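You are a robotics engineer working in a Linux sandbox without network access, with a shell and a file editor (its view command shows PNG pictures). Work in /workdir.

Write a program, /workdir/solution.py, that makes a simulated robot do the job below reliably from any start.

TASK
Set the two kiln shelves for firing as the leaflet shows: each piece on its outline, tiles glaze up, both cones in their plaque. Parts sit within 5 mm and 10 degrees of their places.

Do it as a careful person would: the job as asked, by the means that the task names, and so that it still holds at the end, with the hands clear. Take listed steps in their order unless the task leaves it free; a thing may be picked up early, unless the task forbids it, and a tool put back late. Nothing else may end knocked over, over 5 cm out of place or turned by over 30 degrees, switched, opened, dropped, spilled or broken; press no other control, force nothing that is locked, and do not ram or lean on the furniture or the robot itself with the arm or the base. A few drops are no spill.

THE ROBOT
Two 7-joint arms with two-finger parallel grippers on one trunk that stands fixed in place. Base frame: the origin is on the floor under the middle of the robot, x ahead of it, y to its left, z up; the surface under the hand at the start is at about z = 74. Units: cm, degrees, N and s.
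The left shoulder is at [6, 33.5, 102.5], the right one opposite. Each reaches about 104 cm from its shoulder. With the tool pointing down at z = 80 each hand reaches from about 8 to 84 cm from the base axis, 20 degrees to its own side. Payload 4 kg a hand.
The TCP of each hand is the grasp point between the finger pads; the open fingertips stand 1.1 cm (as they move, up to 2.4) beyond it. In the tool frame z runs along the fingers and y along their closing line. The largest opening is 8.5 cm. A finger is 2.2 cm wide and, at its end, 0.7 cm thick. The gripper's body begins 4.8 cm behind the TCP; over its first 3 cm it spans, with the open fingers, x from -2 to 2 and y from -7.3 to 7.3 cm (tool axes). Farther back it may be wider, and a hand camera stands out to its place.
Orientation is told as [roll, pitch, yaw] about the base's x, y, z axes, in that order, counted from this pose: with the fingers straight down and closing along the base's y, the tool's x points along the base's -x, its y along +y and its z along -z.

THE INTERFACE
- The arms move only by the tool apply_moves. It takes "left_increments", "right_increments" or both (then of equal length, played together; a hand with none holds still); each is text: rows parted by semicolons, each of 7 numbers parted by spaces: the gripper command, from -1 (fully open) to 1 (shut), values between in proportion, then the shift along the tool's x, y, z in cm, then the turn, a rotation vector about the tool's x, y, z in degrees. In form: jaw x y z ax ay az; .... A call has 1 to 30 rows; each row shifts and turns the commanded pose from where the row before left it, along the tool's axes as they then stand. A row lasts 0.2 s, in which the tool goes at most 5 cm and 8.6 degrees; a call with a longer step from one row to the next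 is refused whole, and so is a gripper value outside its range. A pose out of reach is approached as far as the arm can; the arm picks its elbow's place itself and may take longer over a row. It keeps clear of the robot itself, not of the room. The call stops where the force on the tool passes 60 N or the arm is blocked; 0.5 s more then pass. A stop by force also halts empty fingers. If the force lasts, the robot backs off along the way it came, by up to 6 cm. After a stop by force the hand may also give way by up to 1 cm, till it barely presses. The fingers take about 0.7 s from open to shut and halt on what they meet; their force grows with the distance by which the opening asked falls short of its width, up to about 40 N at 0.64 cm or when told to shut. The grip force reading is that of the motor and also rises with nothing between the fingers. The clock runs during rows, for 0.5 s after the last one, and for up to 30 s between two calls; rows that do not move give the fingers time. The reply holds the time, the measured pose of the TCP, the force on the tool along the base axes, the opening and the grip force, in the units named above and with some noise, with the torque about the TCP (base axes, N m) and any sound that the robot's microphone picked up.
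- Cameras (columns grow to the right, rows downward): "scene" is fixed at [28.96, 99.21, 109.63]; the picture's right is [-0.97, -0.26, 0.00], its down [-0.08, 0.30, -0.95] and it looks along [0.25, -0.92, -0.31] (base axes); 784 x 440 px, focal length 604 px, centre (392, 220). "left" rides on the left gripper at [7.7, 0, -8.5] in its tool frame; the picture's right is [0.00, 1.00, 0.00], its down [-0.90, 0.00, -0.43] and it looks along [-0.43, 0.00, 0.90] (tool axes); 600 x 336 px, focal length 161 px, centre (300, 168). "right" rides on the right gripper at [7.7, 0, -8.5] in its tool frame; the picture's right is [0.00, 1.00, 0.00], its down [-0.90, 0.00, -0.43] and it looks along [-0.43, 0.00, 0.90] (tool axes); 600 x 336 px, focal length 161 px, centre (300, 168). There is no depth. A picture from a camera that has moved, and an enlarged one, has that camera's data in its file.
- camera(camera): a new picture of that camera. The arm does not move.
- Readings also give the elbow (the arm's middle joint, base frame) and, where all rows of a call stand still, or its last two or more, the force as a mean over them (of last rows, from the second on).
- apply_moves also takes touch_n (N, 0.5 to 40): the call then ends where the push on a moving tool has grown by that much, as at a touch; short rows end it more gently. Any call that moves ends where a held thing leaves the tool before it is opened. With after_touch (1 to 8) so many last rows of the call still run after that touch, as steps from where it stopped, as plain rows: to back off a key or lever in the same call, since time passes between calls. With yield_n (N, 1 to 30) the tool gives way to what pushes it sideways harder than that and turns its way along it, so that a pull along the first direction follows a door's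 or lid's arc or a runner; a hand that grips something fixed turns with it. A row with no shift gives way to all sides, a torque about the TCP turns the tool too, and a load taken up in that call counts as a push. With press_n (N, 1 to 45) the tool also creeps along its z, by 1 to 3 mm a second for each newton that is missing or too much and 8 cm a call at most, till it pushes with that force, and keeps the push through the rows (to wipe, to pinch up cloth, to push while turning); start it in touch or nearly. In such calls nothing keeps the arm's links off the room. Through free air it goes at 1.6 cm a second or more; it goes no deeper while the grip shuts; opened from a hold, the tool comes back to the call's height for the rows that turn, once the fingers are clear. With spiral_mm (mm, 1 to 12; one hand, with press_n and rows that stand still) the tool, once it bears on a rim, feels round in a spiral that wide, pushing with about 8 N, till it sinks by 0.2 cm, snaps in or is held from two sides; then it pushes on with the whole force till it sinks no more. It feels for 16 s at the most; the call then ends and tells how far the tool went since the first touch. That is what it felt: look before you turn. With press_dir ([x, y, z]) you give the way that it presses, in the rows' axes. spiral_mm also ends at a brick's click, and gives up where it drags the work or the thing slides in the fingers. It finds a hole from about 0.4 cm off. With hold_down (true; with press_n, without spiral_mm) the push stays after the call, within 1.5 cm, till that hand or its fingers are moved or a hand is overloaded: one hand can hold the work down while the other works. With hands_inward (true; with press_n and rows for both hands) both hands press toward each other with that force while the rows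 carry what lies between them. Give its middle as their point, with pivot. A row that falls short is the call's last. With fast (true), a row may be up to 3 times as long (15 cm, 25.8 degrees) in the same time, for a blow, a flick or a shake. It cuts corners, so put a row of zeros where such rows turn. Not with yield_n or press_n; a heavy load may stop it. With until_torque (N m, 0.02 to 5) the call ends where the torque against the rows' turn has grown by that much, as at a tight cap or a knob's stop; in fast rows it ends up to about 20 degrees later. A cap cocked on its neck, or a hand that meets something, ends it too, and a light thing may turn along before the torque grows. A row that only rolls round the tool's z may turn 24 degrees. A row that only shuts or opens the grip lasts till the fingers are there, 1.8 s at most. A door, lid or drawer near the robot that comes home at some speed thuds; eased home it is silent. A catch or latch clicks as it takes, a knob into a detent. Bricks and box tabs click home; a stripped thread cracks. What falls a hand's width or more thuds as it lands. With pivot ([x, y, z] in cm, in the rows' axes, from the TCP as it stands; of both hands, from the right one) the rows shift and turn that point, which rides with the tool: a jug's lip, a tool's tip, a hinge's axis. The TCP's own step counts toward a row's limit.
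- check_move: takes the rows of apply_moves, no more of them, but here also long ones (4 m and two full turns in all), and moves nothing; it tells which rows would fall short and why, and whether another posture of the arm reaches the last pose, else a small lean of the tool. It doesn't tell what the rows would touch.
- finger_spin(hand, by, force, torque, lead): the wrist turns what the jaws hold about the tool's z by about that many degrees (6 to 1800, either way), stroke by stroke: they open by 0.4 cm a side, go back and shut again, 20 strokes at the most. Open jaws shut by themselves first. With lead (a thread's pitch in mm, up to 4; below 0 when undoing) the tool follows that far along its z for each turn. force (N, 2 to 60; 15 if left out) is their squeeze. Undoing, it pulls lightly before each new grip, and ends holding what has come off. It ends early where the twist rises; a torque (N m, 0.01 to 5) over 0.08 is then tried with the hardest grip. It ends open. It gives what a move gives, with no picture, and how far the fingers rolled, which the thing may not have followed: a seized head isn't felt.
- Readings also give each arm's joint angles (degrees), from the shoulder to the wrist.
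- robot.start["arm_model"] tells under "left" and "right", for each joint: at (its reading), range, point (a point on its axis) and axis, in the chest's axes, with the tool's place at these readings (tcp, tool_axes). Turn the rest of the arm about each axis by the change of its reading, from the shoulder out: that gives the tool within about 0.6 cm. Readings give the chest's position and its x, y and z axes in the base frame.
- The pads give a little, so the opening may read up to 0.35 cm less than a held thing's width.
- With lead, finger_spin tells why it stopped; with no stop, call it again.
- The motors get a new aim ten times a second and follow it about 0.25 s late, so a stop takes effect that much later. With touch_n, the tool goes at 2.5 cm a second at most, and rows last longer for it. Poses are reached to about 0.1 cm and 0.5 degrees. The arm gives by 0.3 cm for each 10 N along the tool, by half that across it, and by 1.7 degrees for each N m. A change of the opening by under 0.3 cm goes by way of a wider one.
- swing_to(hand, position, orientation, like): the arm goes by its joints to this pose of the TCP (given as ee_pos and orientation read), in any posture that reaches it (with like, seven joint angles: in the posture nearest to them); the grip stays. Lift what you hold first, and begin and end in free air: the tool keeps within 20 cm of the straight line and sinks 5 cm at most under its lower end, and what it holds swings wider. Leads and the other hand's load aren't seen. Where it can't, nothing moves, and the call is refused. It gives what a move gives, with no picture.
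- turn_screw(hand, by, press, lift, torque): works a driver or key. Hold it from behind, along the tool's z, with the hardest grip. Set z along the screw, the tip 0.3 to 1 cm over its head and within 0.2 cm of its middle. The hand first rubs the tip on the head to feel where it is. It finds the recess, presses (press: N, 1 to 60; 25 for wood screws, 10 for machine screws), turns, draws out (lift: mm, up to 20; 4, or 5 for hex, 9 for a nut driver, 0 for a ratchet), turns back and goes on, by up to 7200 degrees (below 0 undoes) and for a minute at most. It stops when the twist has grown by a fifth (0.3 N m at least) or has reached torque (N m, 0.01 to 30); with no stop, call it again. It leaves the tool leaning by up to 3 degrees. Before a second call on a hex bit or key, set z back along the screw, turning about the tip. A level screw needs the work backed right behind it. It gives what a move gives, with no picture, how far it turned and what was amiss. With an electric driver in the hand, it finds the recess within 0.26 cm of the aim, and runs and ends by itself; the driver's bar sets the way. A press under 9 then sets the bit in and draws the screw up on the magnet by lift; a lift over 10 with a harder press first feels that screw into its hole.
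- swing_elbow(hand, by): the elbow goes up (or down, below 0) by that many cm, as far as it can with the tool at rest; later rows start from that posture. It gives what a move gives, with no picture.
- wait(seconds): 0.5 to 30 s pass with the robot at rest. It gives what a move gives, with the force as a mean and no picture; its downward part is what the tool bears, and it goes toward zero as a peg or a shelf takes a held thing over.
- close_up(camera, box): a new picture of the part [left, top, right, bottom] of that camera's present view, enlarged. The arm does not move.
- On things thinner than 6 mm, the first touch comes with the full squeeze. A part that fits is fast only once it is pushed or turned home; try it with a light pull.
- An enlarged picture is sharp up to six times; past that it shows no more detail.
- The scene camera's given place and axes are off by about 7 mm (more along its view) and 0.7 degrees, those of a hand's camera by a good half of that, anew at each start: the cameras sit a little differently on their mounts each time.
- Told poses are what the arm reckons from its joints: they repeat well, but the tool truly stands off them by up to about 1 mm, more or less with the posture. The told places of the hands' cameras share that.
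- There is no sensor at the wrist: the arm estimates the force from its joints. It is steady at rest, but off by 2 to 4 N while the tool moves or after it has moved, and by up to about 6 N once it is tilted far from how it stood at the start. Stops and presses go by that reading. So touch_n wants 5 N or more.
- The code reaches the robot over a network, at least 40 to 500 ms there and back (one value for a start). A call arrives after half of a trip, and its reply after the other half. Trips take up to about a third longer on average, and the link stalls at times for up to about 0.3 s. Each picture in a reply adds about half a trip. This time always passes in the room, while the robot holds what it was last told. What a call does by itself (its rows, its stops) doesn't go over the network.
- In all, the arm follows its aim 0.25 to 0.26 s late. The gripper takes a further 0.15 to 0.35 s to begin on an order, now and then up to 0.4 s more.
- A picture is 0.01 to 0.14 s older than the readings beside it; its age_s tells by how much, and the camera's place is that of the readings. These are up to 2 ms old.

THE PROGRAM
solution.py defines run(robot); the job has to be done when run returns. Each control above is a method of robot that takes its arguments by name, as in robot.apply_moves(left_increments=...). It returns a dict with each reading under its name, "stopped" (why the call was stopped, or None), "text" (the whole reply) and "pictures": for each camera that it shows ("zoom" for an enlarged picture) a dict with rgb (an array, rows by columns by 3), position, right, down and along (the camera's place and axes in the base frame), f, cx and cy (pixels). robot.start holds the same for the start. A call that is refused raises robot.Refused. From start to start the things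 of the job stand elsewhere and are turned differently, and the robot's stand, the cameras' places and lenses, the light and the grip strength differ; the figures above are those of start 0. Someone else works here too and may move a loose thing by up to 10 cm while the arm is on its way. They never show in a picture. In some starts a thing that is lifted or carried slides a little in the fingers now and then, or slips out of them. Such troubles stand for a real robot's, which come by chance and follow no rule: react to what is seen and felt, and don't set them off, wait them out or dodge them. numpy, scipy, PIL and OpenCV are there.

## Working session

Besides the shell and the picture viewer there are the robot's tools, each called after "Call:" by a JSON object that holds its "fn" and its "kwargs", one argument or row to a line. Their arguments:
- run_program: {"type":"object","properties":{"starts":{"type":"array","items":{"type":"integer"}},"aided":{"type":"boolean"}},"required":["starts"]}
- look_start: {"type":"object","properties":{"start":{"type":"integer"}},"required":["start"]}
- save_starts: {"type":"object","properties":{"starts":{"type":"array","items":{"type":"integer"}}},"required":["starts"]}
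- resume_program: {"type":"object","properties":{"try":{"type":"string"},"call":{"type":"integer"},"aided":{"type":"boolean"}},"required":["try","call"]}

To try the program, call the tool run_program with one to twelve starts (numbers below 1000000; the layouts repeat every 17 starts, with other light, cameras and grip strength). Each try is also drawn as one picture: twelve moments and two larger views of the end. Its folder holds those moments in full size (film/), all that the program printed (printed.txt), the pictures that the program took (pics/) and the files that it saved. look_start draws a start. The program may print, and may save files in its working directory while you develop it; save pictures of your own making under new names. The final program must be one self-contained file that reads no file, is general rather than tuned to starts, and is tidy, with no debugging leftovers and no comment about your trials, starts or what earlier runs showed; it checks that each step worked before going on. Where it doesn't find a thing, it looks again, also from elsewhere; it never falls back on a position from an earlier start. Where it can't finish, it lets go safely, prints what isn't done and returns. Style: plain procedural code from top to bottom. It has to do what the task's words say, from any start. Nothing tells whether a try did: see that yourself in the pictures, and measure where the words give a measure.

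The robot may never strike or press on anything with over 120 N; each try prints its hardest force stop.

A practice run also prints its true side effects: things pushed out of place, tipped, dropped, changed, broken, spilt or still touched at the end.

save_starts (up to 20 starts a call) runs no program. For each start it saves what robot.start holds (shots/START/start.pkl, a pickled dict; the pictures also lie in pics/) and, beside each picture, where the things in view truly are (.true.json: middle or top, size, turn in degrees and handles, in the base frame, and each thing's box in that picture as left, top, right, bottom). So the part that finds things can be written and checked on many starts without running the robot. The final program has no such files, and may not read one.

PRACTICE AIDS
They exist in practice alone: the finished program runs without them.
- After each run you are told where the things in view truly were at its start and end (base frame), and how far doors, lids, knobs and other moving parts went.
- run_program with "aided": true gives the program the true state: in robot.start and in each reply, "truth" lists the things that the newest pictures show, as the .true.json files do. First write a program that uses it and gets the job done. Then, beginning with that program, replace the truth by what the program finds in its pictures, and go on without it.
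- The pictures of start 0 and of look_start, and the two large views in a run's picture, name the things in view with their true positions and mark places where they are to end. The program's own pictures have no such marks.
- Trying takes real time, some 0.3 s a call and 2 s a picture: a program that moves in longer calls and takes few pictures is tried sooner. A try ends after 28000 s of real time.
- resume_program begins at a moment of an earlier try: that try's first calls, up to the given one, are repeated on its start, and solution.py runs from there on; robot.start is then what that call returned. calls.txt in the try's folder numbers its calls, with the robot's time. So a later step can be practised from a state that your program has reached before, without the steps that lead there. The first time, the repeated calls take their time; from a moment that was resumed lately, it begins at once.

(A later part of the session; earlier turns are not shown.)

```bash
cd /workdir; cat src/p5_stray.py src/p6_plan.py
```

```text
# ---------------------------------------------------------------- finding a piece that has fallen and may lie any way up

def missing(kind):
    return sum(not piece["lost"] for piece in all_of(kind)) < len(SEATS[kind][1])


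def stray_signs(view, kind):
    """The evidence for the colour of a piece's top and for that of the rest. Tiles are of the plaque's clay."""
    known = [t for t in others(*shelves()) if not t["lost"]]
    tiles = cover(view, solids_of(t for t in known if FORMS[t["kind"]]["glazed"]), 2)
    return np.dstack([evidence(view, colour, TABLE["z"], known) * ~(tiles & (colour == "plaque"))
                      for colour in (kind, "plaque" if FORMS[kind]["glazed"] else kind)])


def stray_spots(view, kind):
    """Where the picture has this kind's colours and nothing known accounts for them; the likeliest first."""
    spots = []
    for area, pixel in patches(stray_signs(view, kind).max(axis=2) > 0):
        hits = [cast(view, pixel, floor + 0.7) for floor in sorted(floors(), reverse=True)]
        spot = next((hit for hit in hits if floor_at(hit) > hit[2] - 1), hits[-1])
        if area > 25 and range_to(view, pose(*spot)) < 55 and 20 < spot[0] < 102 and abs(spot[1]) < 68:
            spots.append((area / max(cover(view, placed(pose(*spot), FORMS[kind]["solids"])).sum(), 1), spot))
    return [spot for size, spot in sorted(spots, key=lambda s: -s[0]) if 0.2 < size < 4]


@lru_cache(None)
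def skin(kind):
    """Points spread over a piece, and outward normals as long as the area that each point stands for."""
    points, normals, chance = [], [], np.random.default_rng(0)
    for hull in (ConvexHull(s["corners"]) for s in FORMS[kind]["solids"]):
        for corners, plane in zip(hull.points[hull.simplices], hull.equations):
            area = norm(np.cross(*(corners[1:] - corners[0]))) / 2
            count = int(400 * area / hull.area) + 1
            points.append(chance.dirichlet((1, 1, 1), count) @ corners)
            normals += [plane[:3] * area / count] * count
    return np.vstack(points), np.array(normals)


def likeness(views, kind, poses):
    """For each pose, the share of a piece's area that shows the right colour, less the share that shows a wrong one."""
    points, normals = skin(kind)
    total = 0
    for view in views:
        P = inv(eye(view)) @ poses
        turn = P[:, :3, :3].transpose(0, 2, 1)
        local = points @ turn + P[:, None, :3, 3]
        area = np.maximum(0, -(normals @ turn * local).sum(axis=2)) / norm(local, axis=2)
        signs = sample(view["signs"], view["centre"] + view["f"] * local[..., :2] / np.maximum(local[..., 2:], 1))
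        total += (area * np.where(points[:, 2] > 0.72, signs[..., 0], signs[..., 1])).sum(axis=1)
    return 3 * total / len(views) / norm(normals, axis=1).sum()


def climb(views, kind, spot):
    """Poses near the spot that suit the colours in all the views, the best first; each is improved by random steps."""
    centre, chance = pose(*middle_of(kind, pose())), np.random.default_rng(0)
    poses = np.array([pose(*spot, yaw) @ turn for turn, yaw in product(POSTURES.values(), range(0, 360, 36))])
    for size in np.geomspace(1.5, 0.08, 50):
        steps = np.tile(np.eye(4), (8, len(poses), 1, 1))
        turns = chance.normal(0, 14 * size, (7 * len(poses), 3)) * [1, *[2.5 / radius_of(kind)] * 2]
        steps[1:, :, :3, :3] = Rotation.from_rotvec(turns, degrees=True).as_matrix().reshape(7, -1, 3, 3)
        steps[1:, :, :3, 3] = chance.normal(0, 0.7 * size, (7, len(poses), 3))
        scores = likeness(views, kind, (poses @ steps).reshape(-1, 4, 4) @ inv(centre)).reshape(8, -1)
        poses = (poses @ steps)[scores.argmax(axis=0), np.arange(len(poses))]
    return poses[np.argsort(-scores.max(axis=0))] @ inv(centre)


def fit_stray(views, closes, kind, spot):
    """The pose of a piece of this kind near the spot, and whether it rests flat; None if there is no such piece."""
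    screens = solids_of(t for t in THINGS if not t["lost"] and levels(t["solids"])[1] > spot[2] + 1)
    for view in views:
        signs = stray_signs(view, kind)
        view["signs"] = cv2.GaussianBlur(np.maximum(signs, signs[..., ::-1] - 1), (0, 0), 1)
    poses = climb(views, kind, spot)[:8]
    fits = [(*refine(closes, kind, T, screens, (1, 1, 1, 10, 10, 10), pose(*middle_of(kind, T))), False) for T in poses]
    flats = [laid_flat(kind, fit[0]) for fit in fits]
    ground = flats[0] @ inv(resting(kind, posture_of(kind, flats[0])))
    flats += [ground @ pose(yaw=yaw) @ resting(kind, posture) for posture, yaw in product(POSTURES, (0, 90, 180, 270))]
    fits += [(*refine(closes, kind, T, screens), True) for T in flats if likeness(views, kind, T[None])[0] > 0.2]
    fits = [fit for fit in fits if levels(placed(fit[0], FORMS[kind]["solids"]))[0] > TABLE["z"] - 0.4]
    if not fits:
        return None
    likes = likeness(views, kind, np.array([fit[0] for fit in fits]))
    # An upright plaque has all the edges of one that lies upside down, and those of its pockets too.
    merits = [share + 0.08 * flat + 0.27 * (kind == "plaque" and T[2, 2] > 0.5) for T, share, flat in fits] + likes
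    (T, share, flat), like = fits[merits.argmax()], likes[merits.argmax()]
    LOG.append(("stray", kind, middle_of(kind, T).round(2), posture_of(kind, T), round(tilt_of(T)), flat, round(share, 2), round(like, 2)))
    if share < 0.55 or like < 0.2:
        return None
    if kind == "prop" and T[:3, 2] @ np.r_[T[:2, 3] / norm(T[:2, 3]) / 3, -1] > 0:
        # A prop is alike at both ends; the upper or else the nearer one counts as its head.
        T = T @ pose(z=PROP[1][0, 2], roll=180)
    return (laid_flat(kind, T), True) if flat or np.all(apart(T, laid_flat(kind, T)) < (0.15, 2.5)) else (T, False)


# ---------------------------------------------------------------- choosing how to move a piece

HOVER = 6.5
APPROACH = 1.8
RELEASE = 0.6


@lru_cache(None)
def grips(kind, posture):
    """The ways to hold a piece that lies so: the tool's pose in its frame, the width held, and a cost.

    The steeply pitched ones can bring a fallen piece back to its feet."""
    form, rest, found = FORMS[kind], resting(kind, posture), []
    pitches, slack, bites = (0, 12, 22, 32, 45, -12, -22, -32), form["slack"], form["bites"]
    if posture != "upright":
        pitches, slack, bites = (0, 22, 45, 52, 58, -32, -38), [*slack, 0.6, -0.6], [BITE + 0.08]
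    for (facing, width), pitch, offset, bite in product(form["holds"], pitches, slack, bites):
        closing, lean = rest[:3, :3] @ heading(facing + 90), np.sin(np.radians(pitch))
        if abs(closing[2]) < 0.1:
            tip = heading(bearing(closing) - 90) * (offset + 0.6 * lean) + (bite + 1.1 * abs(lean)) * UP
            G = inv(rest) @ tool_pose(*tip, bearing(closing) - 90, pitch) @ pose(z=-fingertip(width))
            rights = pitch == 45 if form["flat"] else not -30 < pitch < 50 and G[2, 2] < 0
            cost = max(pitch / 8, -pitch / 5) + abs(offset) + 3 * (width - form["holds"][0][1] + bite - bites[0])
            found.append({"G": G, "width": width, "cost": cost, "handy": cost < 4.5 if posture == "upright" else rights})
    return found


def grips_at(kind, T):
    return grips(kind, posture_of(kind, T))


def all_turns(kind, T):
    turns = FORMS[kind]["turns"]
    return [T @ pose(yaw=360 * k / turns) for k in range(turns)]


def crowding(gaps, things):
    """A cost for these gaps, and the loose pieces that would first have to be moved away."""
    blockers = [thing for thing, gap in zip(things, gaps) if gap < 0.3]
    if any(thing["kind"] not in PIECES or thing["seat"] is not None for thing in blockers):
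        return np.inf, []
    return 8 * np.max(1 - gaps[gaps >= 0.3], initial=0) + 30 * len(blockers), blockers


def room_at(piece, T, grip, opening, arriving):
    """The crowding of the hand, opened by that much, at the piece's pose T; if arriving, of the piece too."""
    body = placed(T, FORMS[piece["kind"]]["solids"])
    fingers = hand_at(T @ grip["G"], grip["width"] + opening)
    floor, lowest = levels(body)[0], levels(fingers)[0]
    if lowest < floor + 0.05 or abs((T @ grip["G"])[2, 1]) > 0.35:
        return np.inf, []
    things = [t for t in others(piece, *load_on(piece)) if levels(t["solids"])[1] > floor + 0.3
              and not (t["kind"] == SEATS[piece["kind"]][0] and levels(t["solids"])[1] < lowest and floor > t["T"][2, 3] + 0.2)]
    return crowding(gaps_to(fingers + body * arriving, things), things)


def arm_cost(hand, T):
    return (strain(hand, T) + strain(hand, moved(T, HOVER * UP))) / 2


def pick_cost(hand, T):
    """The cost for the arm of picking at this pose; least if the hand already hovers over it."""
    way = apart(ARMS[hand]["aim"], moved(T, HOVER * UP))
    return arm_cost(hand, T) + min(way @ [0.4, 0.12], 3) + way[0] / 50


def room_to_pick(piece, grip):
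    """The crowding of the hand that takes this piece, its blockers, and by how much the fingers had best open."""
    rooms = [(*room_at(piece, piece["T"], grip, opening, False), opening) for opening in (1.4, RELEASE)]
    return min(rooms, key=lambda room: room[0] - 2 * room[2])


def best_plan(pieces, goals):
    """The cheapest way for one hand to bring one of the pieces to one of the goals (pose, cost), or None."""
    holds, options = grips_at(pieces[0]["kind"], pieces[0]["T"]), []
    for (g, grip), hand in product(enumerate(holds), SIDE):
        if min(strain(hand, piece["T"] @ grip["G"]) for piece in pieces) == np.inf:
            continue
        puts = [(cost + arm_cost(hand, goal @ grip["G"]), k) for k, (goal, cost) in enumerate(goals)
                if (goal @ grip["G"])[2, 2] < -0.5]
        for p, piece in enumerate(pieces):
            pick = piece["T"] @ grip["G"]
            cost = grip["cost"] + pick_cost(hand, pick)
            options += [(cost + put + norm(goals[k][0][:3, 3] - pick[:3, 3]) / 20, hand, p, g, k) for put, k in puts]

    @lru_cache(None)
    def picking(p, g):
        return room_to_pick(pieces[p], holds[g])

    @lru_cache(None)
    def putting(p, g, k):
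        return room_at(pieces[p], goals[k][0], holds[g], RELEASE, True)

    best, least = None, np.inf
    for cost, hand, p, g, k in sorted(options):
        if cost >= least:
            break
        (near, blockers, opening), (far, more) = picking(p, g), putting(p, g, k)
        if cost + near + far < least:
            least = cost + near + far
            best = {"hand": hand, "piece": pieces[p], "grip": holds[g], "opening": opening,
                    "goal": goals[k][0], "blockers": blockers + more, "cost": least,
                    "sites": [pieces[p]["T"][:3, 3], goals[k][0][:3, 3]]}
    return best


def meeting(giver, given, taken):
    """The pose over the table in which both hands hold a piece by these grips, leaning alike toward each other."""
    a, b, T = given["G"][:3, 2], taken["G"][:3, 2], np.eye(4)
    up, left = -(a + b) / norm(a + b), SIDE[giver] * (b - a) / norm(b - a)
    T[:3, :3] = np.cross(left, up), left, up
    return moved(T, [52, 0, TABLE["z"] + 22] - carry(T, given["G"][:3, 3]))


def plan_handover(piece):
    """The cheapest way for one hand to lift a piece that lies upside down and pass it to the other, or None."""
    kind, options = piece["kind"], []
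    for giver, taker in (("left", "right"), ("right", "left")) if posture_of(kind, piece["T"]) == "upside down" else ():
        for given, taken in product(grips_at(kind, piece["T"]), grips(kind, "upright")):
            if given["G"][:3, 2] @ taken["G"][:3, 2] > -0.3:
                T = meeting(giver, given, taken)
                cost = (given["cost"] + taken["cost"] + pick_cost(giver, piece["T"] @ given["G"])
                        + strain(giver, T @ given["G"]) + strain(taker, T @ taken["G"]) - 20 * (T @ given["G"])[2, 2])
                options.append((cost, giver, taker, given, taken))
    best, least = None, np.inf
    for cost, giver, taker, given, taken in sorted(options, key=lambda option: option[0]):
        if cost >= least:
            break
        hands = [swept(hand_at(g["G"], g["width"] + 0.5), -HOVER * g["G"][:3, 2]) for g in (given, taken)]
        cost += np.interp(distances(*hands).min(), (0.25, 0.3, 1.5), (np.inf, 10, 0))
        near, blockers, opening = room_to_pick(piece, given) if cost < least else (0, [], 0)
        if cost + near < least:
            least = cost + near
            best = {"hand": giver, "piece": piece, "grip": given, "opening": opening, "taker": taker, "taken": taken,
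                    "blockers": blockers, "cost": least, "sites": [piece["T"][:3, 3]]}
    return best


def plan_move(piece, goals):
    return best_plan([piece], goals) or plan_handover(piece)


def free_spots(piece, shunned=(), posture=None):
    """Goals on the bare table that both hands reach, away from the shunned points."""
    rest = resting(piece["kind"], posture or posture_of(piece["kind"], piece["T"]))
    spots = np.array(list(product(range(34, 72, 3), range(-42, 43, 3), [TABLE["z"] + 0.5])))
    gaps = np.min([(spots @ s["planes"][:, :3].T + s["planes"][:, 3]).max(axis=1)
                   for thing in others(piece) for s in thing["bulk"]], axis=0) - radius_of(piece["kind"])
    costs = np.maximum(0, 7 - gaps) * 1.5 + np.maximum(0, np.max([norm(spots - shoulder(h), axis=1) for h in SIDE], axis=0) - 68) / 3
    costs += np.where(gaps > 2, 0, np.inf)
    for point in shunned:
        costs += np.maximum(0, 20 - norm((spots - point)[:, :2], axis=1)) * 2
    goals = []
    while len(goals) < 48 and costs.min() < np.inf:
        spot = spots[costs.argmin()]
        goals += [(pose(*spot[:2], TABLE["z"], yaw) @ rest, costs.min()) for yaw in range(0, 360, 30)]
        costs[norm(spots - spot, axis=1) < 12] = np.inf
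    return goals


def drags(piece):
    """The ways to press shut fingertips on the top of a piece that is not standing tall."""
    kind, corners = piece["kind"], piece["solids"][0]["corners"]
    if FORMS[kind]["flat"] or posture_of(kind, piece["T"]) != "upright":
        height = corners[:, 2].max()
        top = 0.85 * corners[corners[:, 2] > height - 0.4].mean(axis=0) + 0.15 * corners.mean(axis=0)
        for facing, (pitch, aside) in product(range(0, 360, 30), ((0, 0), (0, 1), (15, 1.1), (30, 1.1), (45, 1.1))):
            start = tool_pose(*top[:2], height + 0.4, facing, pitch) @ pose(aside, 0, -fingertip(0.3))
            yield {"start": start, "gap": 0.3, "shut": None, "askew": 0, "cost": pitch / 15 + 2 * aside}


def pinches(piece):
    """The grips on a standing piece set on askew, so that it may turn as the fingers shut."""
    kind = piece["kind"]
    if not FORMS[kind]["flat"] and posture_of(kind, piece["T"]) == "upright":
        for grip, askew in product(grips(kind, "upright"), (14, -14, 26, -26, 38, -38, 48, -48)):
            cos, sin, _ = heading(abs(askew))
            yield {"start": piece["T"] @ pose(yaw=askew) @ grip["G"], "askew": askew, "shut": grip["width"] - 1,
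                   "gap": min((grip["width"] + 2.2 * sin) / cos, 2 * radius_of(kind)) + 0.8,
                   "cost": abs(askew) / 3 + grip["cost"] / 3}


def grip_cost(piece, T):
    """What the easiest handy grip on the piece would cost at this pose. Out of reach, nearer counts as better."""
    least = min(norm((T[:3, 3] - shoulder(hand))[:2]) for hand in SIDE) - 40
    least = least if least > 33 else 60 if piece["astray"] else np.inf
    holds = [grip for grip in grips_at(piece["kind"], T) if grip["handy"]]
    costs = [grip["cost"] + min(arm_cost(hand, T @ grip["G"]) for hand in SIDE) for grip in holds]
    for k in np.argsort(costs):
        if costs[k] < least:
            least = min(least, costs[k] + room_at(piece, T, holds[k], RELEASE, True)[0])
    return least


def swept(solids, shift):
    return [solid(s["corners"], s["corners"] + shift) for s in solids]


def slide(piece, askew, pull, things):
    """Where the piece ends if it is turned and drawn so, what that costs, and the loose pieces in its way."""
    kind, T = piece["kind"], piece["T"]
    end = laid_flat(kind, moved(T @ pose(yaw=askew), pull))
    middle, floor = middle_of(kind, end), levels(piece["solids"])[0]
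    if not (floor - 2.5 < floor_at(middle, 0) < floor + 0.3 and middle[0] > 33 and abs(middle[1]) < 62):
        return end, np.inf, []
    core = [solid(0.8 * s["corners"] + 0.2 * middle_of(kind, T)) for s in piece["solids"]]
    nearing = gaps_to(swept(core, pull), things) < gaps_to(core, things) - 0.05
    met = [thing for thing, nearer in zip(things, nearing) if nearer]
    cost, blockers = crowding(gaps_to(swept(piece["solids"] + placed(moved(end, -pull), FORMS[kind]["solids"]), pull), met), met)
    # A leaning piece is drawn downhill; a tile on its edge is drawn so that it tips over with its glaze up.
    on_edge = FORMS[kind]["flat"] and abs(end[2, 2]) < 0.5
    downhill = (-T[:3, 2] if on_edge else T[:3, :3] @ end[2, :3]) * [1, 1, 0]
    cost += 50 * (norm(downhill) - downhill @ pull / norm(pull)) + abs(norm(pull) - 7) / 3
    return end, cost + grip_cost(piece, end) if cost < np.inf else cost, blockers


def plan_tow(piece):
    """How to draw a piece that no hand can lift along the table to where one can, or None."""
    above = [t for t in others(piece) if levels(t["solids"])[1] > levels(piece["solids"])[0] + 0.3]
    slides, options = {}, []
    for hold, hand in product([*drags(piece), *pinches(piece)], SIDE):
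        start = hold["start"]
        cost = hold["cost"] + arm_cost(hand, start)
        if cost < np.inf and crowding(gaps_to(hand_at(start, hold["gap"]), above), above)[0] < np.inf:
            for way, length in product(range(0, 360, 30), (2, 4, 7, 11, 16)):
                pull, key = heading(way) * length, (hold["askew"], way, length)
                if key not in slides:
                    slides[key] = slide(piece, hold["askew"], pull, above)
                end, onward, blockers = slides[key]
                if onward < np.inf:
                    options.append({**hold, "hand": hand, "pull": pull, "end": end, "blockers": blockers,
                                    "sites": [start[:3, 3], end[:3, 3]], "cost": cost + onward})
    best, least = None, np.inf
    for plan in sorted(options, key=lambda plan: plan["cost"])[:1000]:
        cost = plan["cost"] + arm_cost(plan["hand"], moved(plan["start"], plan["pull"])) if plan["cost"] < least else np.inf
        if cost < least:
            near, blockers = crowding(gaps_to(swept(hand_at(plan["start"], plan["gap"]), plan["pull"]), above), above)
            if cost + near < least:
                best, least = {**plan, "blockers": plan["blockers"] + blockers, "cost": cost + near}, cost + near
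    return best
```

```bash
cd /workdir; cat src/p7_pieces.py
```

```text
# ---------------------------------------------------------------- looking over the table

def survey_views(robot, shift):
    """Pictures of the whole table, from places that differ by the shift."""
    for hand, side in SIDE.items():
        for x, y, z, pitch in ((44, 13, 24, 5), (63, 13, 21, 38), (66, 42, 21, 38), (44, 42, 24, 5)):
            take_turn(robot, hand)
            goal = tool_pose(x + shift / 2, side * (y - shift), TABLE["z"] + z - shift / 3, 3 * shift * side, pitch)
            travel(robot, hand, goal, FULL_GAP) if THINGS else go(robot, hand, goal)
            yield look(robot, hand)


def view_pose(hand, target, distance, turn, pitch):
    """The tool pose from which the camera, turned that far from outward, has the target well in view."""
    T = tool_pose(0, 0, 0, bearing(target - shoulder(hand)) + turn, pitch)
    return moved(T, target - carry(T @ ARMS[hand]["camera"], [0, -0.2 * distance, distance]))


def nearer_hand(point):
    return min(SIDE, key=lambda hand: norm(point - shoulder(hand)))


def watch(robot, hand, point, distance=21, turn=0):
    """Bring the camera over that point, as nearly so turned as the arm and the room allow."""
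    goals = [(view_pose(hand, point, distance + farther, turn + aside, pitch), abs(aside) / 10 + abs(pitch - 12) / 8 + farther)
             for aside, pitch, farther in product((0, 45, -45, 90, -90), (0, 12, 25, 40), (0, 6))]
    goal = min(goals, key=lambda g: g[1] + way_cost(hand, [g[0], g[0]], FULL_GAP))[0]
    take_turn(robot, hand)
    return travel(robot, hand, goal, FULL_GAP)


def calibrate(robot, hand):
    """Learn how the camera sits on the hand, from views of the nearest shelf from several sides."""
    shelf = min(shelves(), key=lambda s: norm(s["T"][:3, 3] - shoulder(hand)))
    take_turn(robot, hand)
    views = []
    for turn, pitch, distance in ((-95, 12, 24), (0, 20, 29), (0, 0, 18), (95, 12, 22)):
        goal = view_pose(hand, shelf["T"][:3, 3] + 2 * UP, distance, turn, pitch)
        if strain(hand, goal) < np.inf and travel(robot, hand, goal, FULL_GAP):
            views.append(look_closely(robot, hand, shelf["solids"]))
    return len(views) > 2 and fit_mount(views, shelf)


def survey(robot):
    """Find the shelves, the leaflet and the pieces, and calibrate both cameras."""
    for shift in (0, 8, -8):
        views = [sort_colours(view) for view in survey_views(robot, shift)]
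        forget(*THINGS)
        for kind, T in (("bottom shelf", find_shelf(views, "bottom shelf", TABLE["z"])), ("leaflet", find_leaflet(views)),
                        ("upper shelf", find_shelf(views, "upper shelf", TABLE["z"] + STAND_HEIGHT))):
            if T is not None:
                remember(kind, T)
        if len(THINGS) == 3 and all(calibrate(robot, hand) for hand in ("left", "right")):
            TABLE["z"] = the("bottom shelf")["T"][2, 3]
            set_pose(the("leaflet"), refine(views, "leaflet", the("leaflet")["T"], reaches=(1.2, 0.8, 0.5, 0.3))[0])
            remember("wall", pose(*the("leaflet")["T"][:3, 3]))
            remember("stand", moved(the("upper shelf")["T"], -STAND_HEIGHT * UP))
            for view in views:
                study(view)
            return True
    return False


def examine(robot, kind, spot):
    """Look at a spot from three sides. If a piece of this kind lies there, any way up, remember it and tell so."""
    hand, views, closes = nearer_hand(spot), [], []
    for side in (90, 180, 270):
        watch(robot, hand, spot + 9 * heading(bearing(spot - shoulder(hand)) + side))
        views.append(sort_colours(look(robot, hand)))
        closes.append(look_closely(robot, hand, [solid(rect(14, 14, 0) + spot, spot + UP)]))
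    found = fit_stray(views, closes, kind, spot)
    if found:
        T, flat = found
        forget(*(t for t in THINGS if t["kind"] in PIECES and norm(middle_of(t["kind"], t["T"]) - middle_of(kind, T)) < 0.9))
        forget(*[t for t in all_of(kind) if t["lost"]][:1])
        remember(kind, T, range=21, astray=not flat or tilt_of(T) > 1)
    return bool(found)


def search(robot, kinds, shift):
    """Look over the table again until one more piece of these kinds is known."""
    def count():
        return sum(not piece["lost"] for kind in kinds for piece in all_of(kind))

    known = count()
    for view in survey_views(robot, shift):
        study(view)
        if count() > known or any(examine(robot, kind, spot) for kind in filter(missing, kinds)
                                  for spot in stray_spots(view, kind)[:2]):
            return


def recover(robot, kind, near):
    """Find a piece that has fallen or been pushed to somewhere near this point."""
    hand = nearer_hand(near)
    watch(robot, hand, near, 27)
    view = sort_colours(look(robot, hand))
    doubt_pieces(view)
    any(examine(robot, kind, spot) for spot in sorted(stray_spots(view, kind)[:3], key=lambda spot: norm(spot - near)))
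    study(view)
    if missing(kind):
        search(robot, [kind], 0)


def find_again(robot, shelf):
    """Find a shelf that may have been moved, from up to three sides."""
    kind, before, hand, views = shelf["kind"], shelf["T"], nearer_hand(shelf["T"][:3, 3]), []
    for turn, distance in ((0, 34), (60, 30), (-60, 30)):
        watch(robot, hand, before[:3, 3], distance, turn)
        views.append(sort_colours(look(robot, hand)))
        for T in (fit_shelf(views, kind, before, screens_for(shelf)), find_shelf(views, kind, before[2, 3])):
            if T is not None:
                set_pose_with_load(shelf, min(all_turns(kind, T), key=lambda P: apart(P, before)[1]))
                study(views[-1])
                shelf["lost"] = False
                return True
    return False


def shelves_in_place(robot):
    return all(find_again(robot, shelf) for shelf in shelves() if shelf["lost"])


# ---------------------------------------------------------------- picking and putting

def loose(kind):
    return [piece for piece in all_of(kind) if piece["seat"] is None and not piece["lost"] and not piece["astray"]]


def empty_seats(kinds):
    taken = [(thing["kind"], thing["seat"]) for thing in THINGS if not thing["lost"]]
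    return [place for place in seats_of(kinds) if place not in taken]


def seat_poses(kind, seat):
    """The poses in which a piece sits right on that seat. The second cone leans the way of the first."""
    T = the(SEATS[kind][0])["T"] @ SEATS[kind][1][seat]
    if kind != "cone":
        return all_turns(kind, T)
    first = [cone for cone in all_of(kind) if cone["seat"] not in (None, seat) and not cone["lost"]]
    return [P for P in (T, T @ pose(yaw=180)) if all(P[:3, 0] @ cone["T"][:3, 0] > 0 for cone in first)]


def sits(piece, seat, distance, angle):
    errors = [apart(piece["T"], T) for T in seat_poses(piece["kind"], seat)]
    return any(e[0] < distance and e[1] < angle for e in errors)


def holding(hand, grip):
    return -0.6 < ARMS[hand]["gap"] - grip["width"] < 0.4


def rise(robot, hand, by=HOVER):
    T = moved(ARMS[hand]["aim"], by * UP)
    return go(robot, hand, T, T)


def let_go(robot, hand, grip):
    ARMS[hand]["load"] = []
    set_gap(robot, hand, grip["width"] + RELEASE)
    rise(robot, hand)


def confirm(robot, hand, piece):
    """Look at a piece under the hand. Gives it, measured anew, or one like it that lies there; else None."""
    kind, spot = piece["kind"], piece["T"]
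    view = study(look(robot, hand))
    there = [p for p in all_of(kind) if not p["lost"] and apart(p["T"], spot)[0] < 2]
    if there:
        close = look_closely(robot, hand, there[0]["solids"])
        if kind == "cone" and not there[0]["astray"]:
            fits = [refine([close], kind, there[0]["T"] @ pose(yaw=yaw), screens_for(there[0])) for yaw in (0, 90, 180, 270)]
            LOG.append(("cone turns", [round(f[1], 2) for f in fits]))
            set_pose(there[0], max(fits, key=lambda fit: fit[1])[0])
        if measure(close, there[0]) or measure(view, there[0]):
            return there[0], view
    forget(*there, piece)
    return None, view


def pick(robot, plan, goals):
    """Look at the piece from close above and take it. Gives the plan by which it is held, or None."""
    for _ in range(4):
        hand = plan["hand"]
        take_turn(robot, hand)
        hover = moved(plan["piece"]["T"] @ plan["grip"]["G"], HOVER * UP)
        if not travel(robot, hand, hover, plan["grip"]["width"] + 1.4):
            return None
        piece = confirm(robot, hand, plan["piece"])[0]
        plan = piece and plan_move(piece, goals)
        if not plan or plan["blockers"] or any(shelf["lost"] for shelf in shelves()):
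            return None
        grip = plan["grip"]
        target = piece["T"] @ grip["G"]
        if plan["hand"] == hand and np.all(apart(moved(target, HOVER * UP), hover) < (1.5, 12)):
            break
    else:
        return None
    arm = ARMS[hand]
    arm["asked"] = grip["width"] + plan["opening"]
    over = moved(target, HOVER * UP)
    go(robot, hand, over, over, moved(target, 1.5 * UP), target, target, touch_n=10)
    if apart(arm["at"], target)[0] < 0.35:
        set_gap(robot, hand, grip["width"] - 1.2)
        if holding(hand, grip):
            forget(piece)
            arm["load"] = placed(inv(grip["G"]), FORMS[piece["kind"]]["solids"])
            return plan
    print(f"The {piece['kind']} was not where the fingers closed; looking again.")
    let_go(robot, hand, grip)
    forget(piece)
    recover(robot, piece["kind"], piece["T"][:3, 3])
    return None


def pose_in_hand(view, kind, G):
    """Where the held piece really is, given how it was last held; None if it is not seen in the fingers."""
    tips = ARMS[view["hand"]]["at"] @ pose(z=2)
    expected = ARMS[view["hand"]]["at"] @ inv(G)

    def fit(x, z, turn, spread):
        slid = tips @ pose(x - 0.6 * z, 0, z, pitch=turn) @ inv(tips) @ expected
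        T, share = refine([view], kind, slid, spread=spread, frame=tips, reaches=(0.25, 0.2, 0.12, 0.1))
        return T, share, share + closeness(view, kind, T) - apart(T, expected) @ [0.08, 0.012]

    T, share, score = fit(0, 0, 0, (0.4, 0.15, 0.05, 0.2, 0.3, 0.5))
    if score < 1.7:
        slides = [fit(x, z, turn, (0.8, 0.15, 0.08, 0.3, 0.5 + abs(turn), 0.5))
                  for x, z, turn in product((0, 0.35, -0.35, 0.7, -0.7, 1.1), (0, 0.5, 1), (0, 5, -5, 14, -14))]
        T, share, _ = max([(T, share, score + 0.25), *slides], key=lambda fit: fit[2])
        LOG.append(("gain", round(max(s[2] for s in slides) - score, 2)))
    LOG.append(("in hand " + kind, untwist(inv(tips) @ T @ inv(expected) @ tips).round(2), round(share, 2), round(score, 2)))
    return T if share > 0.4 else None


def line_up(robot, hand, kind, G, support, seat):
    """Steer the held piece to just over its seat, a pose on the support. Gives how it is held, or None."""
    arm, fine = ARMS[hand], support["kind"] == "plaque"
    for _ in range(5):
        close = look_closely(robot, hand, placed(arm["at"], arm["load"]) + support["solids"] * fine)
        T = pose_in_hand(close, kind, G)
        if T is None:
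            return None
        if not fine:
            # The fingers centre a piece as they let go of it, and a small shift along them is half noise.
            x, y, _ = (T - arm["at"] @ inv(G))[:3, 3] @ arm["at"][:3, :3]
            T = moved(T, -arm["at"][:3, :3] @ [np.clip(x / 2, -0.1, 0.1), y, 0])
        G = inv(T) @ arm["at"]
        arm["load"] = placed(inv(G), FORMS[kind]["solids"])
        if support["solids"] and not measure(close if fine else look(robot, hand), support, placed(arm["at"], arm["load"])):
            support["lost"] = True
            return None
        over = moved(support["T"] @ seat @ G, APPROACH * UP)
        if np.all(apart(over, arm["at"]) < (0.4, 4)):
            return G
        if not go(robot, hand, over, over):
            return None


def lower(robot, hand, target):
    """Lower the held piece gently, making good on the way what the arm is off. Tells how much too high it stops."""
    arm = ARMS[hand]
    if go(robot, hand, *[moved(target, 1.2 * UP)] * 2):
        arm["aim"] = arm["at"]
        go(robot, hand, *(moved(target, height * UP) for height in (1.1, 0.5, 0.2, 0, 0)), touch_n=8)
    LOG.append(("lowered to", (ARMS[hand]["at"][:3, 3] - target[:3, 3]).round(2)))
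    return arm["at"][2, 3] - target[2, 3]


def put(robot, plan, support=None):
    """Carry the held piece to its goal and set it down. Gives the piece, if it was let go there."""
    hand, kind, grip, G = plan["hand"], plan["piece"]["kind"], plan["grip"], plan["grip"]["G"]
    support = support or {"kind": "table", "T": np.eye(4), "solids": []}
    seat = inv(support["T"]) @ plan["goal"]
    for _ in range(3):
        arrived = travel(robot, hand, moved(support["T"] @ seat @ G, APPROACH * UP))
        G = line_up(robot, hand, kind, G, support, seat) if arrived and holding(hand, grip) else None
        if G is None or not holding(hand, grip):
            break
        if lower(robot, hand, support["T"] @ seat @ G) < 0.55:
            piece = remember(kind, support["T"] @ seat, range=np.inf, astray=tilt_of(seat) > 5)
            let_go(robot, hand, grip)
            return piece
    set_aside_held(robot, hand, grip, plan["piece"])


def set_aside_held(robot, hand, grip, piece):
    """Put what the hand holds down on the bare table, the way up that it lay; if it has slipped out, look for it."""
    arm, kind, G = ARMS[hand], piece["kind"], grip["G"]
    goals = [(T, cost + arm_cost(hand, T @ G) + room_at(piece, T, grip, RELEASE, True)[0])
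             for T, cost in [*free_spots(piece), (piece["T"], 15)]]
    for goal, _ in sorted(goals, key=lambda goal: goal[1])[:6]:
        if not holding(hand, grip) or travel(robot, hand, moved(goal @ G, APPROACH * UP)):
            break
    near = arm["at"][:3, 3]
    if holding(hand, grip):
        drop = levels(placed(arm["at"], arm["load"]))[0] - floor_at(near)
        go(robot, hand, moved(arm["aim"], -drop * UP), pace=0.2, touch_n=8)
    else:
        print(f"The {kind} slipped out of the fingers; looking for it.")
        near = (near + piece["T"][:3, 3]) / 2
    let_go(robot, hand, grip)
    recover(robot, kind, np.r_[near[:2], TABLE["z"]])


def hand_over(robot, plan):
    """Pass the held piece to the other hand, which takes it from its upper side and sets it on the table."""
    giver, taker, given, taken, piece = (plan[key] for key in ("hand", "taker", "grip", "taken", "piece"))
    kind, G = piece["kind"], None
    if travel(robot, giver, meeting(giver, given, taken) @ given["G"]) and holding(giver, given):
        T = pose_in_hand(look_closely(robot, giver, placed(ARMS[giver]["at"], ARMS[giver]["load"])), kind, given["G"])
        G = None if T is None else T @ taken["G"]
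    if G is not None:
        lift_elbow(robot, taker)
        before = G @ pose(z=-HOVER)
        if travel(robot, taker, moved(before, [0, 8 * SIDE[taker], 0]), taken["width"] + 1) \
                and go(robot, taker, before, before) and go(robot, taker, G, G, touch_n=8):
            set_gap(robot, taker, taken["width"] - 1.2)
        if holding(taker, taken):
            ARMS[taker]["load"], ARMS[giver]["load"] = placed(inv(taken["G"]), FORMS[kind]["solids"]), []
            giver, taker, given, taken = taker, giver, taken, given
            piece = {**piece, "T": pose(*middle_of(kind, piece["T"])[:2], TABLE["z"] + 1)}
        set_gap(robot, taker, taken["width"] + 1)
        back = ARMS[taker]["aim"] @ pose(z=-HOVER)
        go(robot, taker, back, moved(back, [0, 8 * SIDE[taker], 0]), pace=0.5)
        park(robot, taker)
    set_aside_held(robot, giver, given, piece)


def tow(robot, piece, hand):
    """Look at the piece, set the fingers down on it or round it, and draw it along the table."""
    watch(robot, hand, piece["T"][:3, 3])
    piece = confirm(robot, hand, piece)[0]
    plan = piece and plan_tow(piece)
    if not plan or plan["blockers"]:
        return
    hand, start, pull = plan["hand"], plan["start"], plan["pull"]
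    arm = ARMS[hand]
    take_turn(robot, hand)
    if travel(robot, hand, moved(start, HOVER * UP), plan["gap"]) and go(robot, hand, start, start, touch_n=10):
        if plan["shut"]:
            set_gap(robot, hand, plan["shut"])
            go(robot, hand, moved(start, pull), touch_n=15)
            set_gap(robot, hand, plan["gap"])
        else:
            go(robot, hand, moved(start, -1.2 * UP), pace=0.1, touch_n=6)
            go(robot, hand, moved(arm["aim"], pull), pace=0.25, press_n=5, press_dir=(-start[2, :3]).tolist())
            arm["aim"] = arm["at"]
    rise(robot, hand)
    forget(piece)
    recover(robot, piece["kind"], plan["end"][:3, 3])


def clear_way(robot, plan, depth=0):
    blocker = plan["blockers"][0]
    return depth < 3 and shift_aside(robot, blocker, free_spots(blocker, plan["sites"]), depth + 1)


def shift_aside(robot, piece, goals, depth=0):
    """Move a loose piece to one of these goals on the table, or else tow it. Tells whether anything was tried."""
    plan = plan_move(piece, goals)
    if not plan or plan["blockers"]:
        plan = min(filter(None, (plan, plan_tow(piece))), key=lambda p: (len(p["blockers"]), p["cost"]), default=None)
    if not plan:
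        return False
    if plan["blockers"]:
        return clear_way(robot, plan, depth)
    if "pull" in plan:
        tow(robot, piece, plan["hand"])
        return True
    plan = pick(robot, plan, goals)
    if plan and "taker" in plan:
        hand_over(robot, plan)
    elif plan:
        piece = put(robot, plan)
        if piece:
            confirm(robot, plan["hand"], piece)
    return True


def relay(robot, piece, goals):
    """Bring a piece that no hand can take straight to its seat to a spot from where one can."""
    ways = [(hand, grip["G"], grip["cost"] + arm_cost(hand, goal @ grip["G"]) + room_at(piece, goal, grip, RELEASE, True)[0])
            for grip, hand, (goal, _) in product(grips(piece["kind"], "upright"), SIDE, goals) if grip["cost"] < 3]
    spots = [(T, cost + min(arm_cost(hand, T @ G) + onward for hand, G, onward in ways)) for T, cost in free_spots(piece)]
    spots = [(T, cost) for T, cost in spots if cost < np.inf]
    return bool(spots) and shift_aside(robot, piece, spots)


def set_right(robot, piece):
    """Put a fallen piece back on its feet, or else where that can be done. Tells whether anything was tried."""
    goals = free_spots(piece, posture="upright")
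    plan = plan_move(piece, goals)
    if not plan or plan["blockers"]:
        goals = [(T, cost + min(grip_cost(piece, T), 60)) for T, cost in free_spots(piece)]
    return shift_aside(robot, piece, goals)


def check_seat(robot, hand, piece, seat):
    """Measure a piece against what it lies on, and give it the seat if it sits right."""
    piece, view = confirm(robot, hand, piece)
    if piece and measure(view, the(SEATS[piece["kind"]][0])):
        LOG.append(("seat", piece["kind"], seat, np.min([apart(piece["T"], T) for T in seat_poses(piece["kind"], seat)], axis=0).round(2)))
        tries = CHECKS[piece["kind"], seat] = CHECKS.get((piece["kind"], seat), 0) + 1
        piece["seat"] = seat if sits(piece, seat, min(0.27 + 0.04 * tries, 0.4), min(4 + tries, 7.5)) else None
    if piece:
        piece["checked"] = True


def review(robot, piece, seat):
    """Go and see whether this piece sits right on that seat."""
    hand = nearer_hand(piece["T"][:3, 3])
    watch(robot, hand, piece["T"][:3, 3])
    check_seat(robot, hand, piece, seat)


def plan_seat(kind, seat):
    """The goals of a seat, the pieces that may go there, and the best plan for it."""
    goals = [(T, 0) for T in seat_poses(kind, seat)]
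    pieces = [p for p in loose(kind) if apart(p["T"], goals[0][0])[0] < 3] or loose(kind)
    return goals, pieces, best_plan(pieces, goals)


def fill_seat(robot, kind, seat):
    """One attempt at getting a piece onto this seat. Tells whether there was anything to try."""
    goals, pieces, plan = plan_seat(kind, seat)
    if sits(pieces[0], seat, 0.6, 10) and "checked" not in pieces[0]:
        review(robot, pieces[0], seat)
        return True
    if not plan:
        return any(relay(robot, piece, goals) for piece in pieces)
    if plan["blockers"]:
        return clear_way(robot, plan)
    plan = pick(robot, plan, goals)
    piece = plan and put(robot, plan, the(SEATS[kind][0]))
    if piece:
        check_seat(robot, plan["hand"], piece, seat)
    return True


def awkward(kind):
    """Whether the next piece of this kind cannot go straight to its seat."""
    plan = loose(kind) and empty_seats([kind]) and plan_seat(*empty_seats([kind])[0])[2]
    return not plan or bool(plan["blockers"])


def fill_next(robot, kinds):
    """One attempt at one of the empty seats of these kinds. Tells whether there was anything to try."""
    return any(loose(kind) and fill_seat(robot, kind, seat) for kind, seat in empty_seats(sorted(kinds, key=awkward)))


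def inspect(robot, shelf, kinds):
    """Look at a shelf from two sides. What does not sit right on it any more loses its seat."""
    hand, views = nearer_hand(shelf["T"][:3, 3]), []
    for turn in (-45, 45):
        watch(robot, hand, shelf["T"][:3, 3] + 3 * UP, 25, turn)
        study(look(robot, hand))
        views.append(look_closely(robot, hand, shelf["solids"] + solids_of(t for t in THINGS if t["kind"] in kinds)))
    set_pose_with_load(shelf, refine_finely(views, shelf["kind"], shelf["T"], screens_for(shelf))[0])
    for piece in [p for kind in kinds for p in all_of(kind) if p["seat"] is not None]:
        T, share = refine_finely(views, piece["kind"], piece["T"], screens_for(piece))
        set_pose(piece, T)
        piece["inspected"] = True
        LOG.append(("inspect", piece["kind"], piece["seat"], round(share, 2), piece["lost"], np.min([apart(T, P) for P in seat_poses(piece["kind"], piece["seat"])], axis=0).round(2)))
        if share < 0.4 or piece["lost"] or not sits(piece, piece["seat"], 0.4, 7.5):
            piece["seat"] = None
            piece.pop("checked", None)
```

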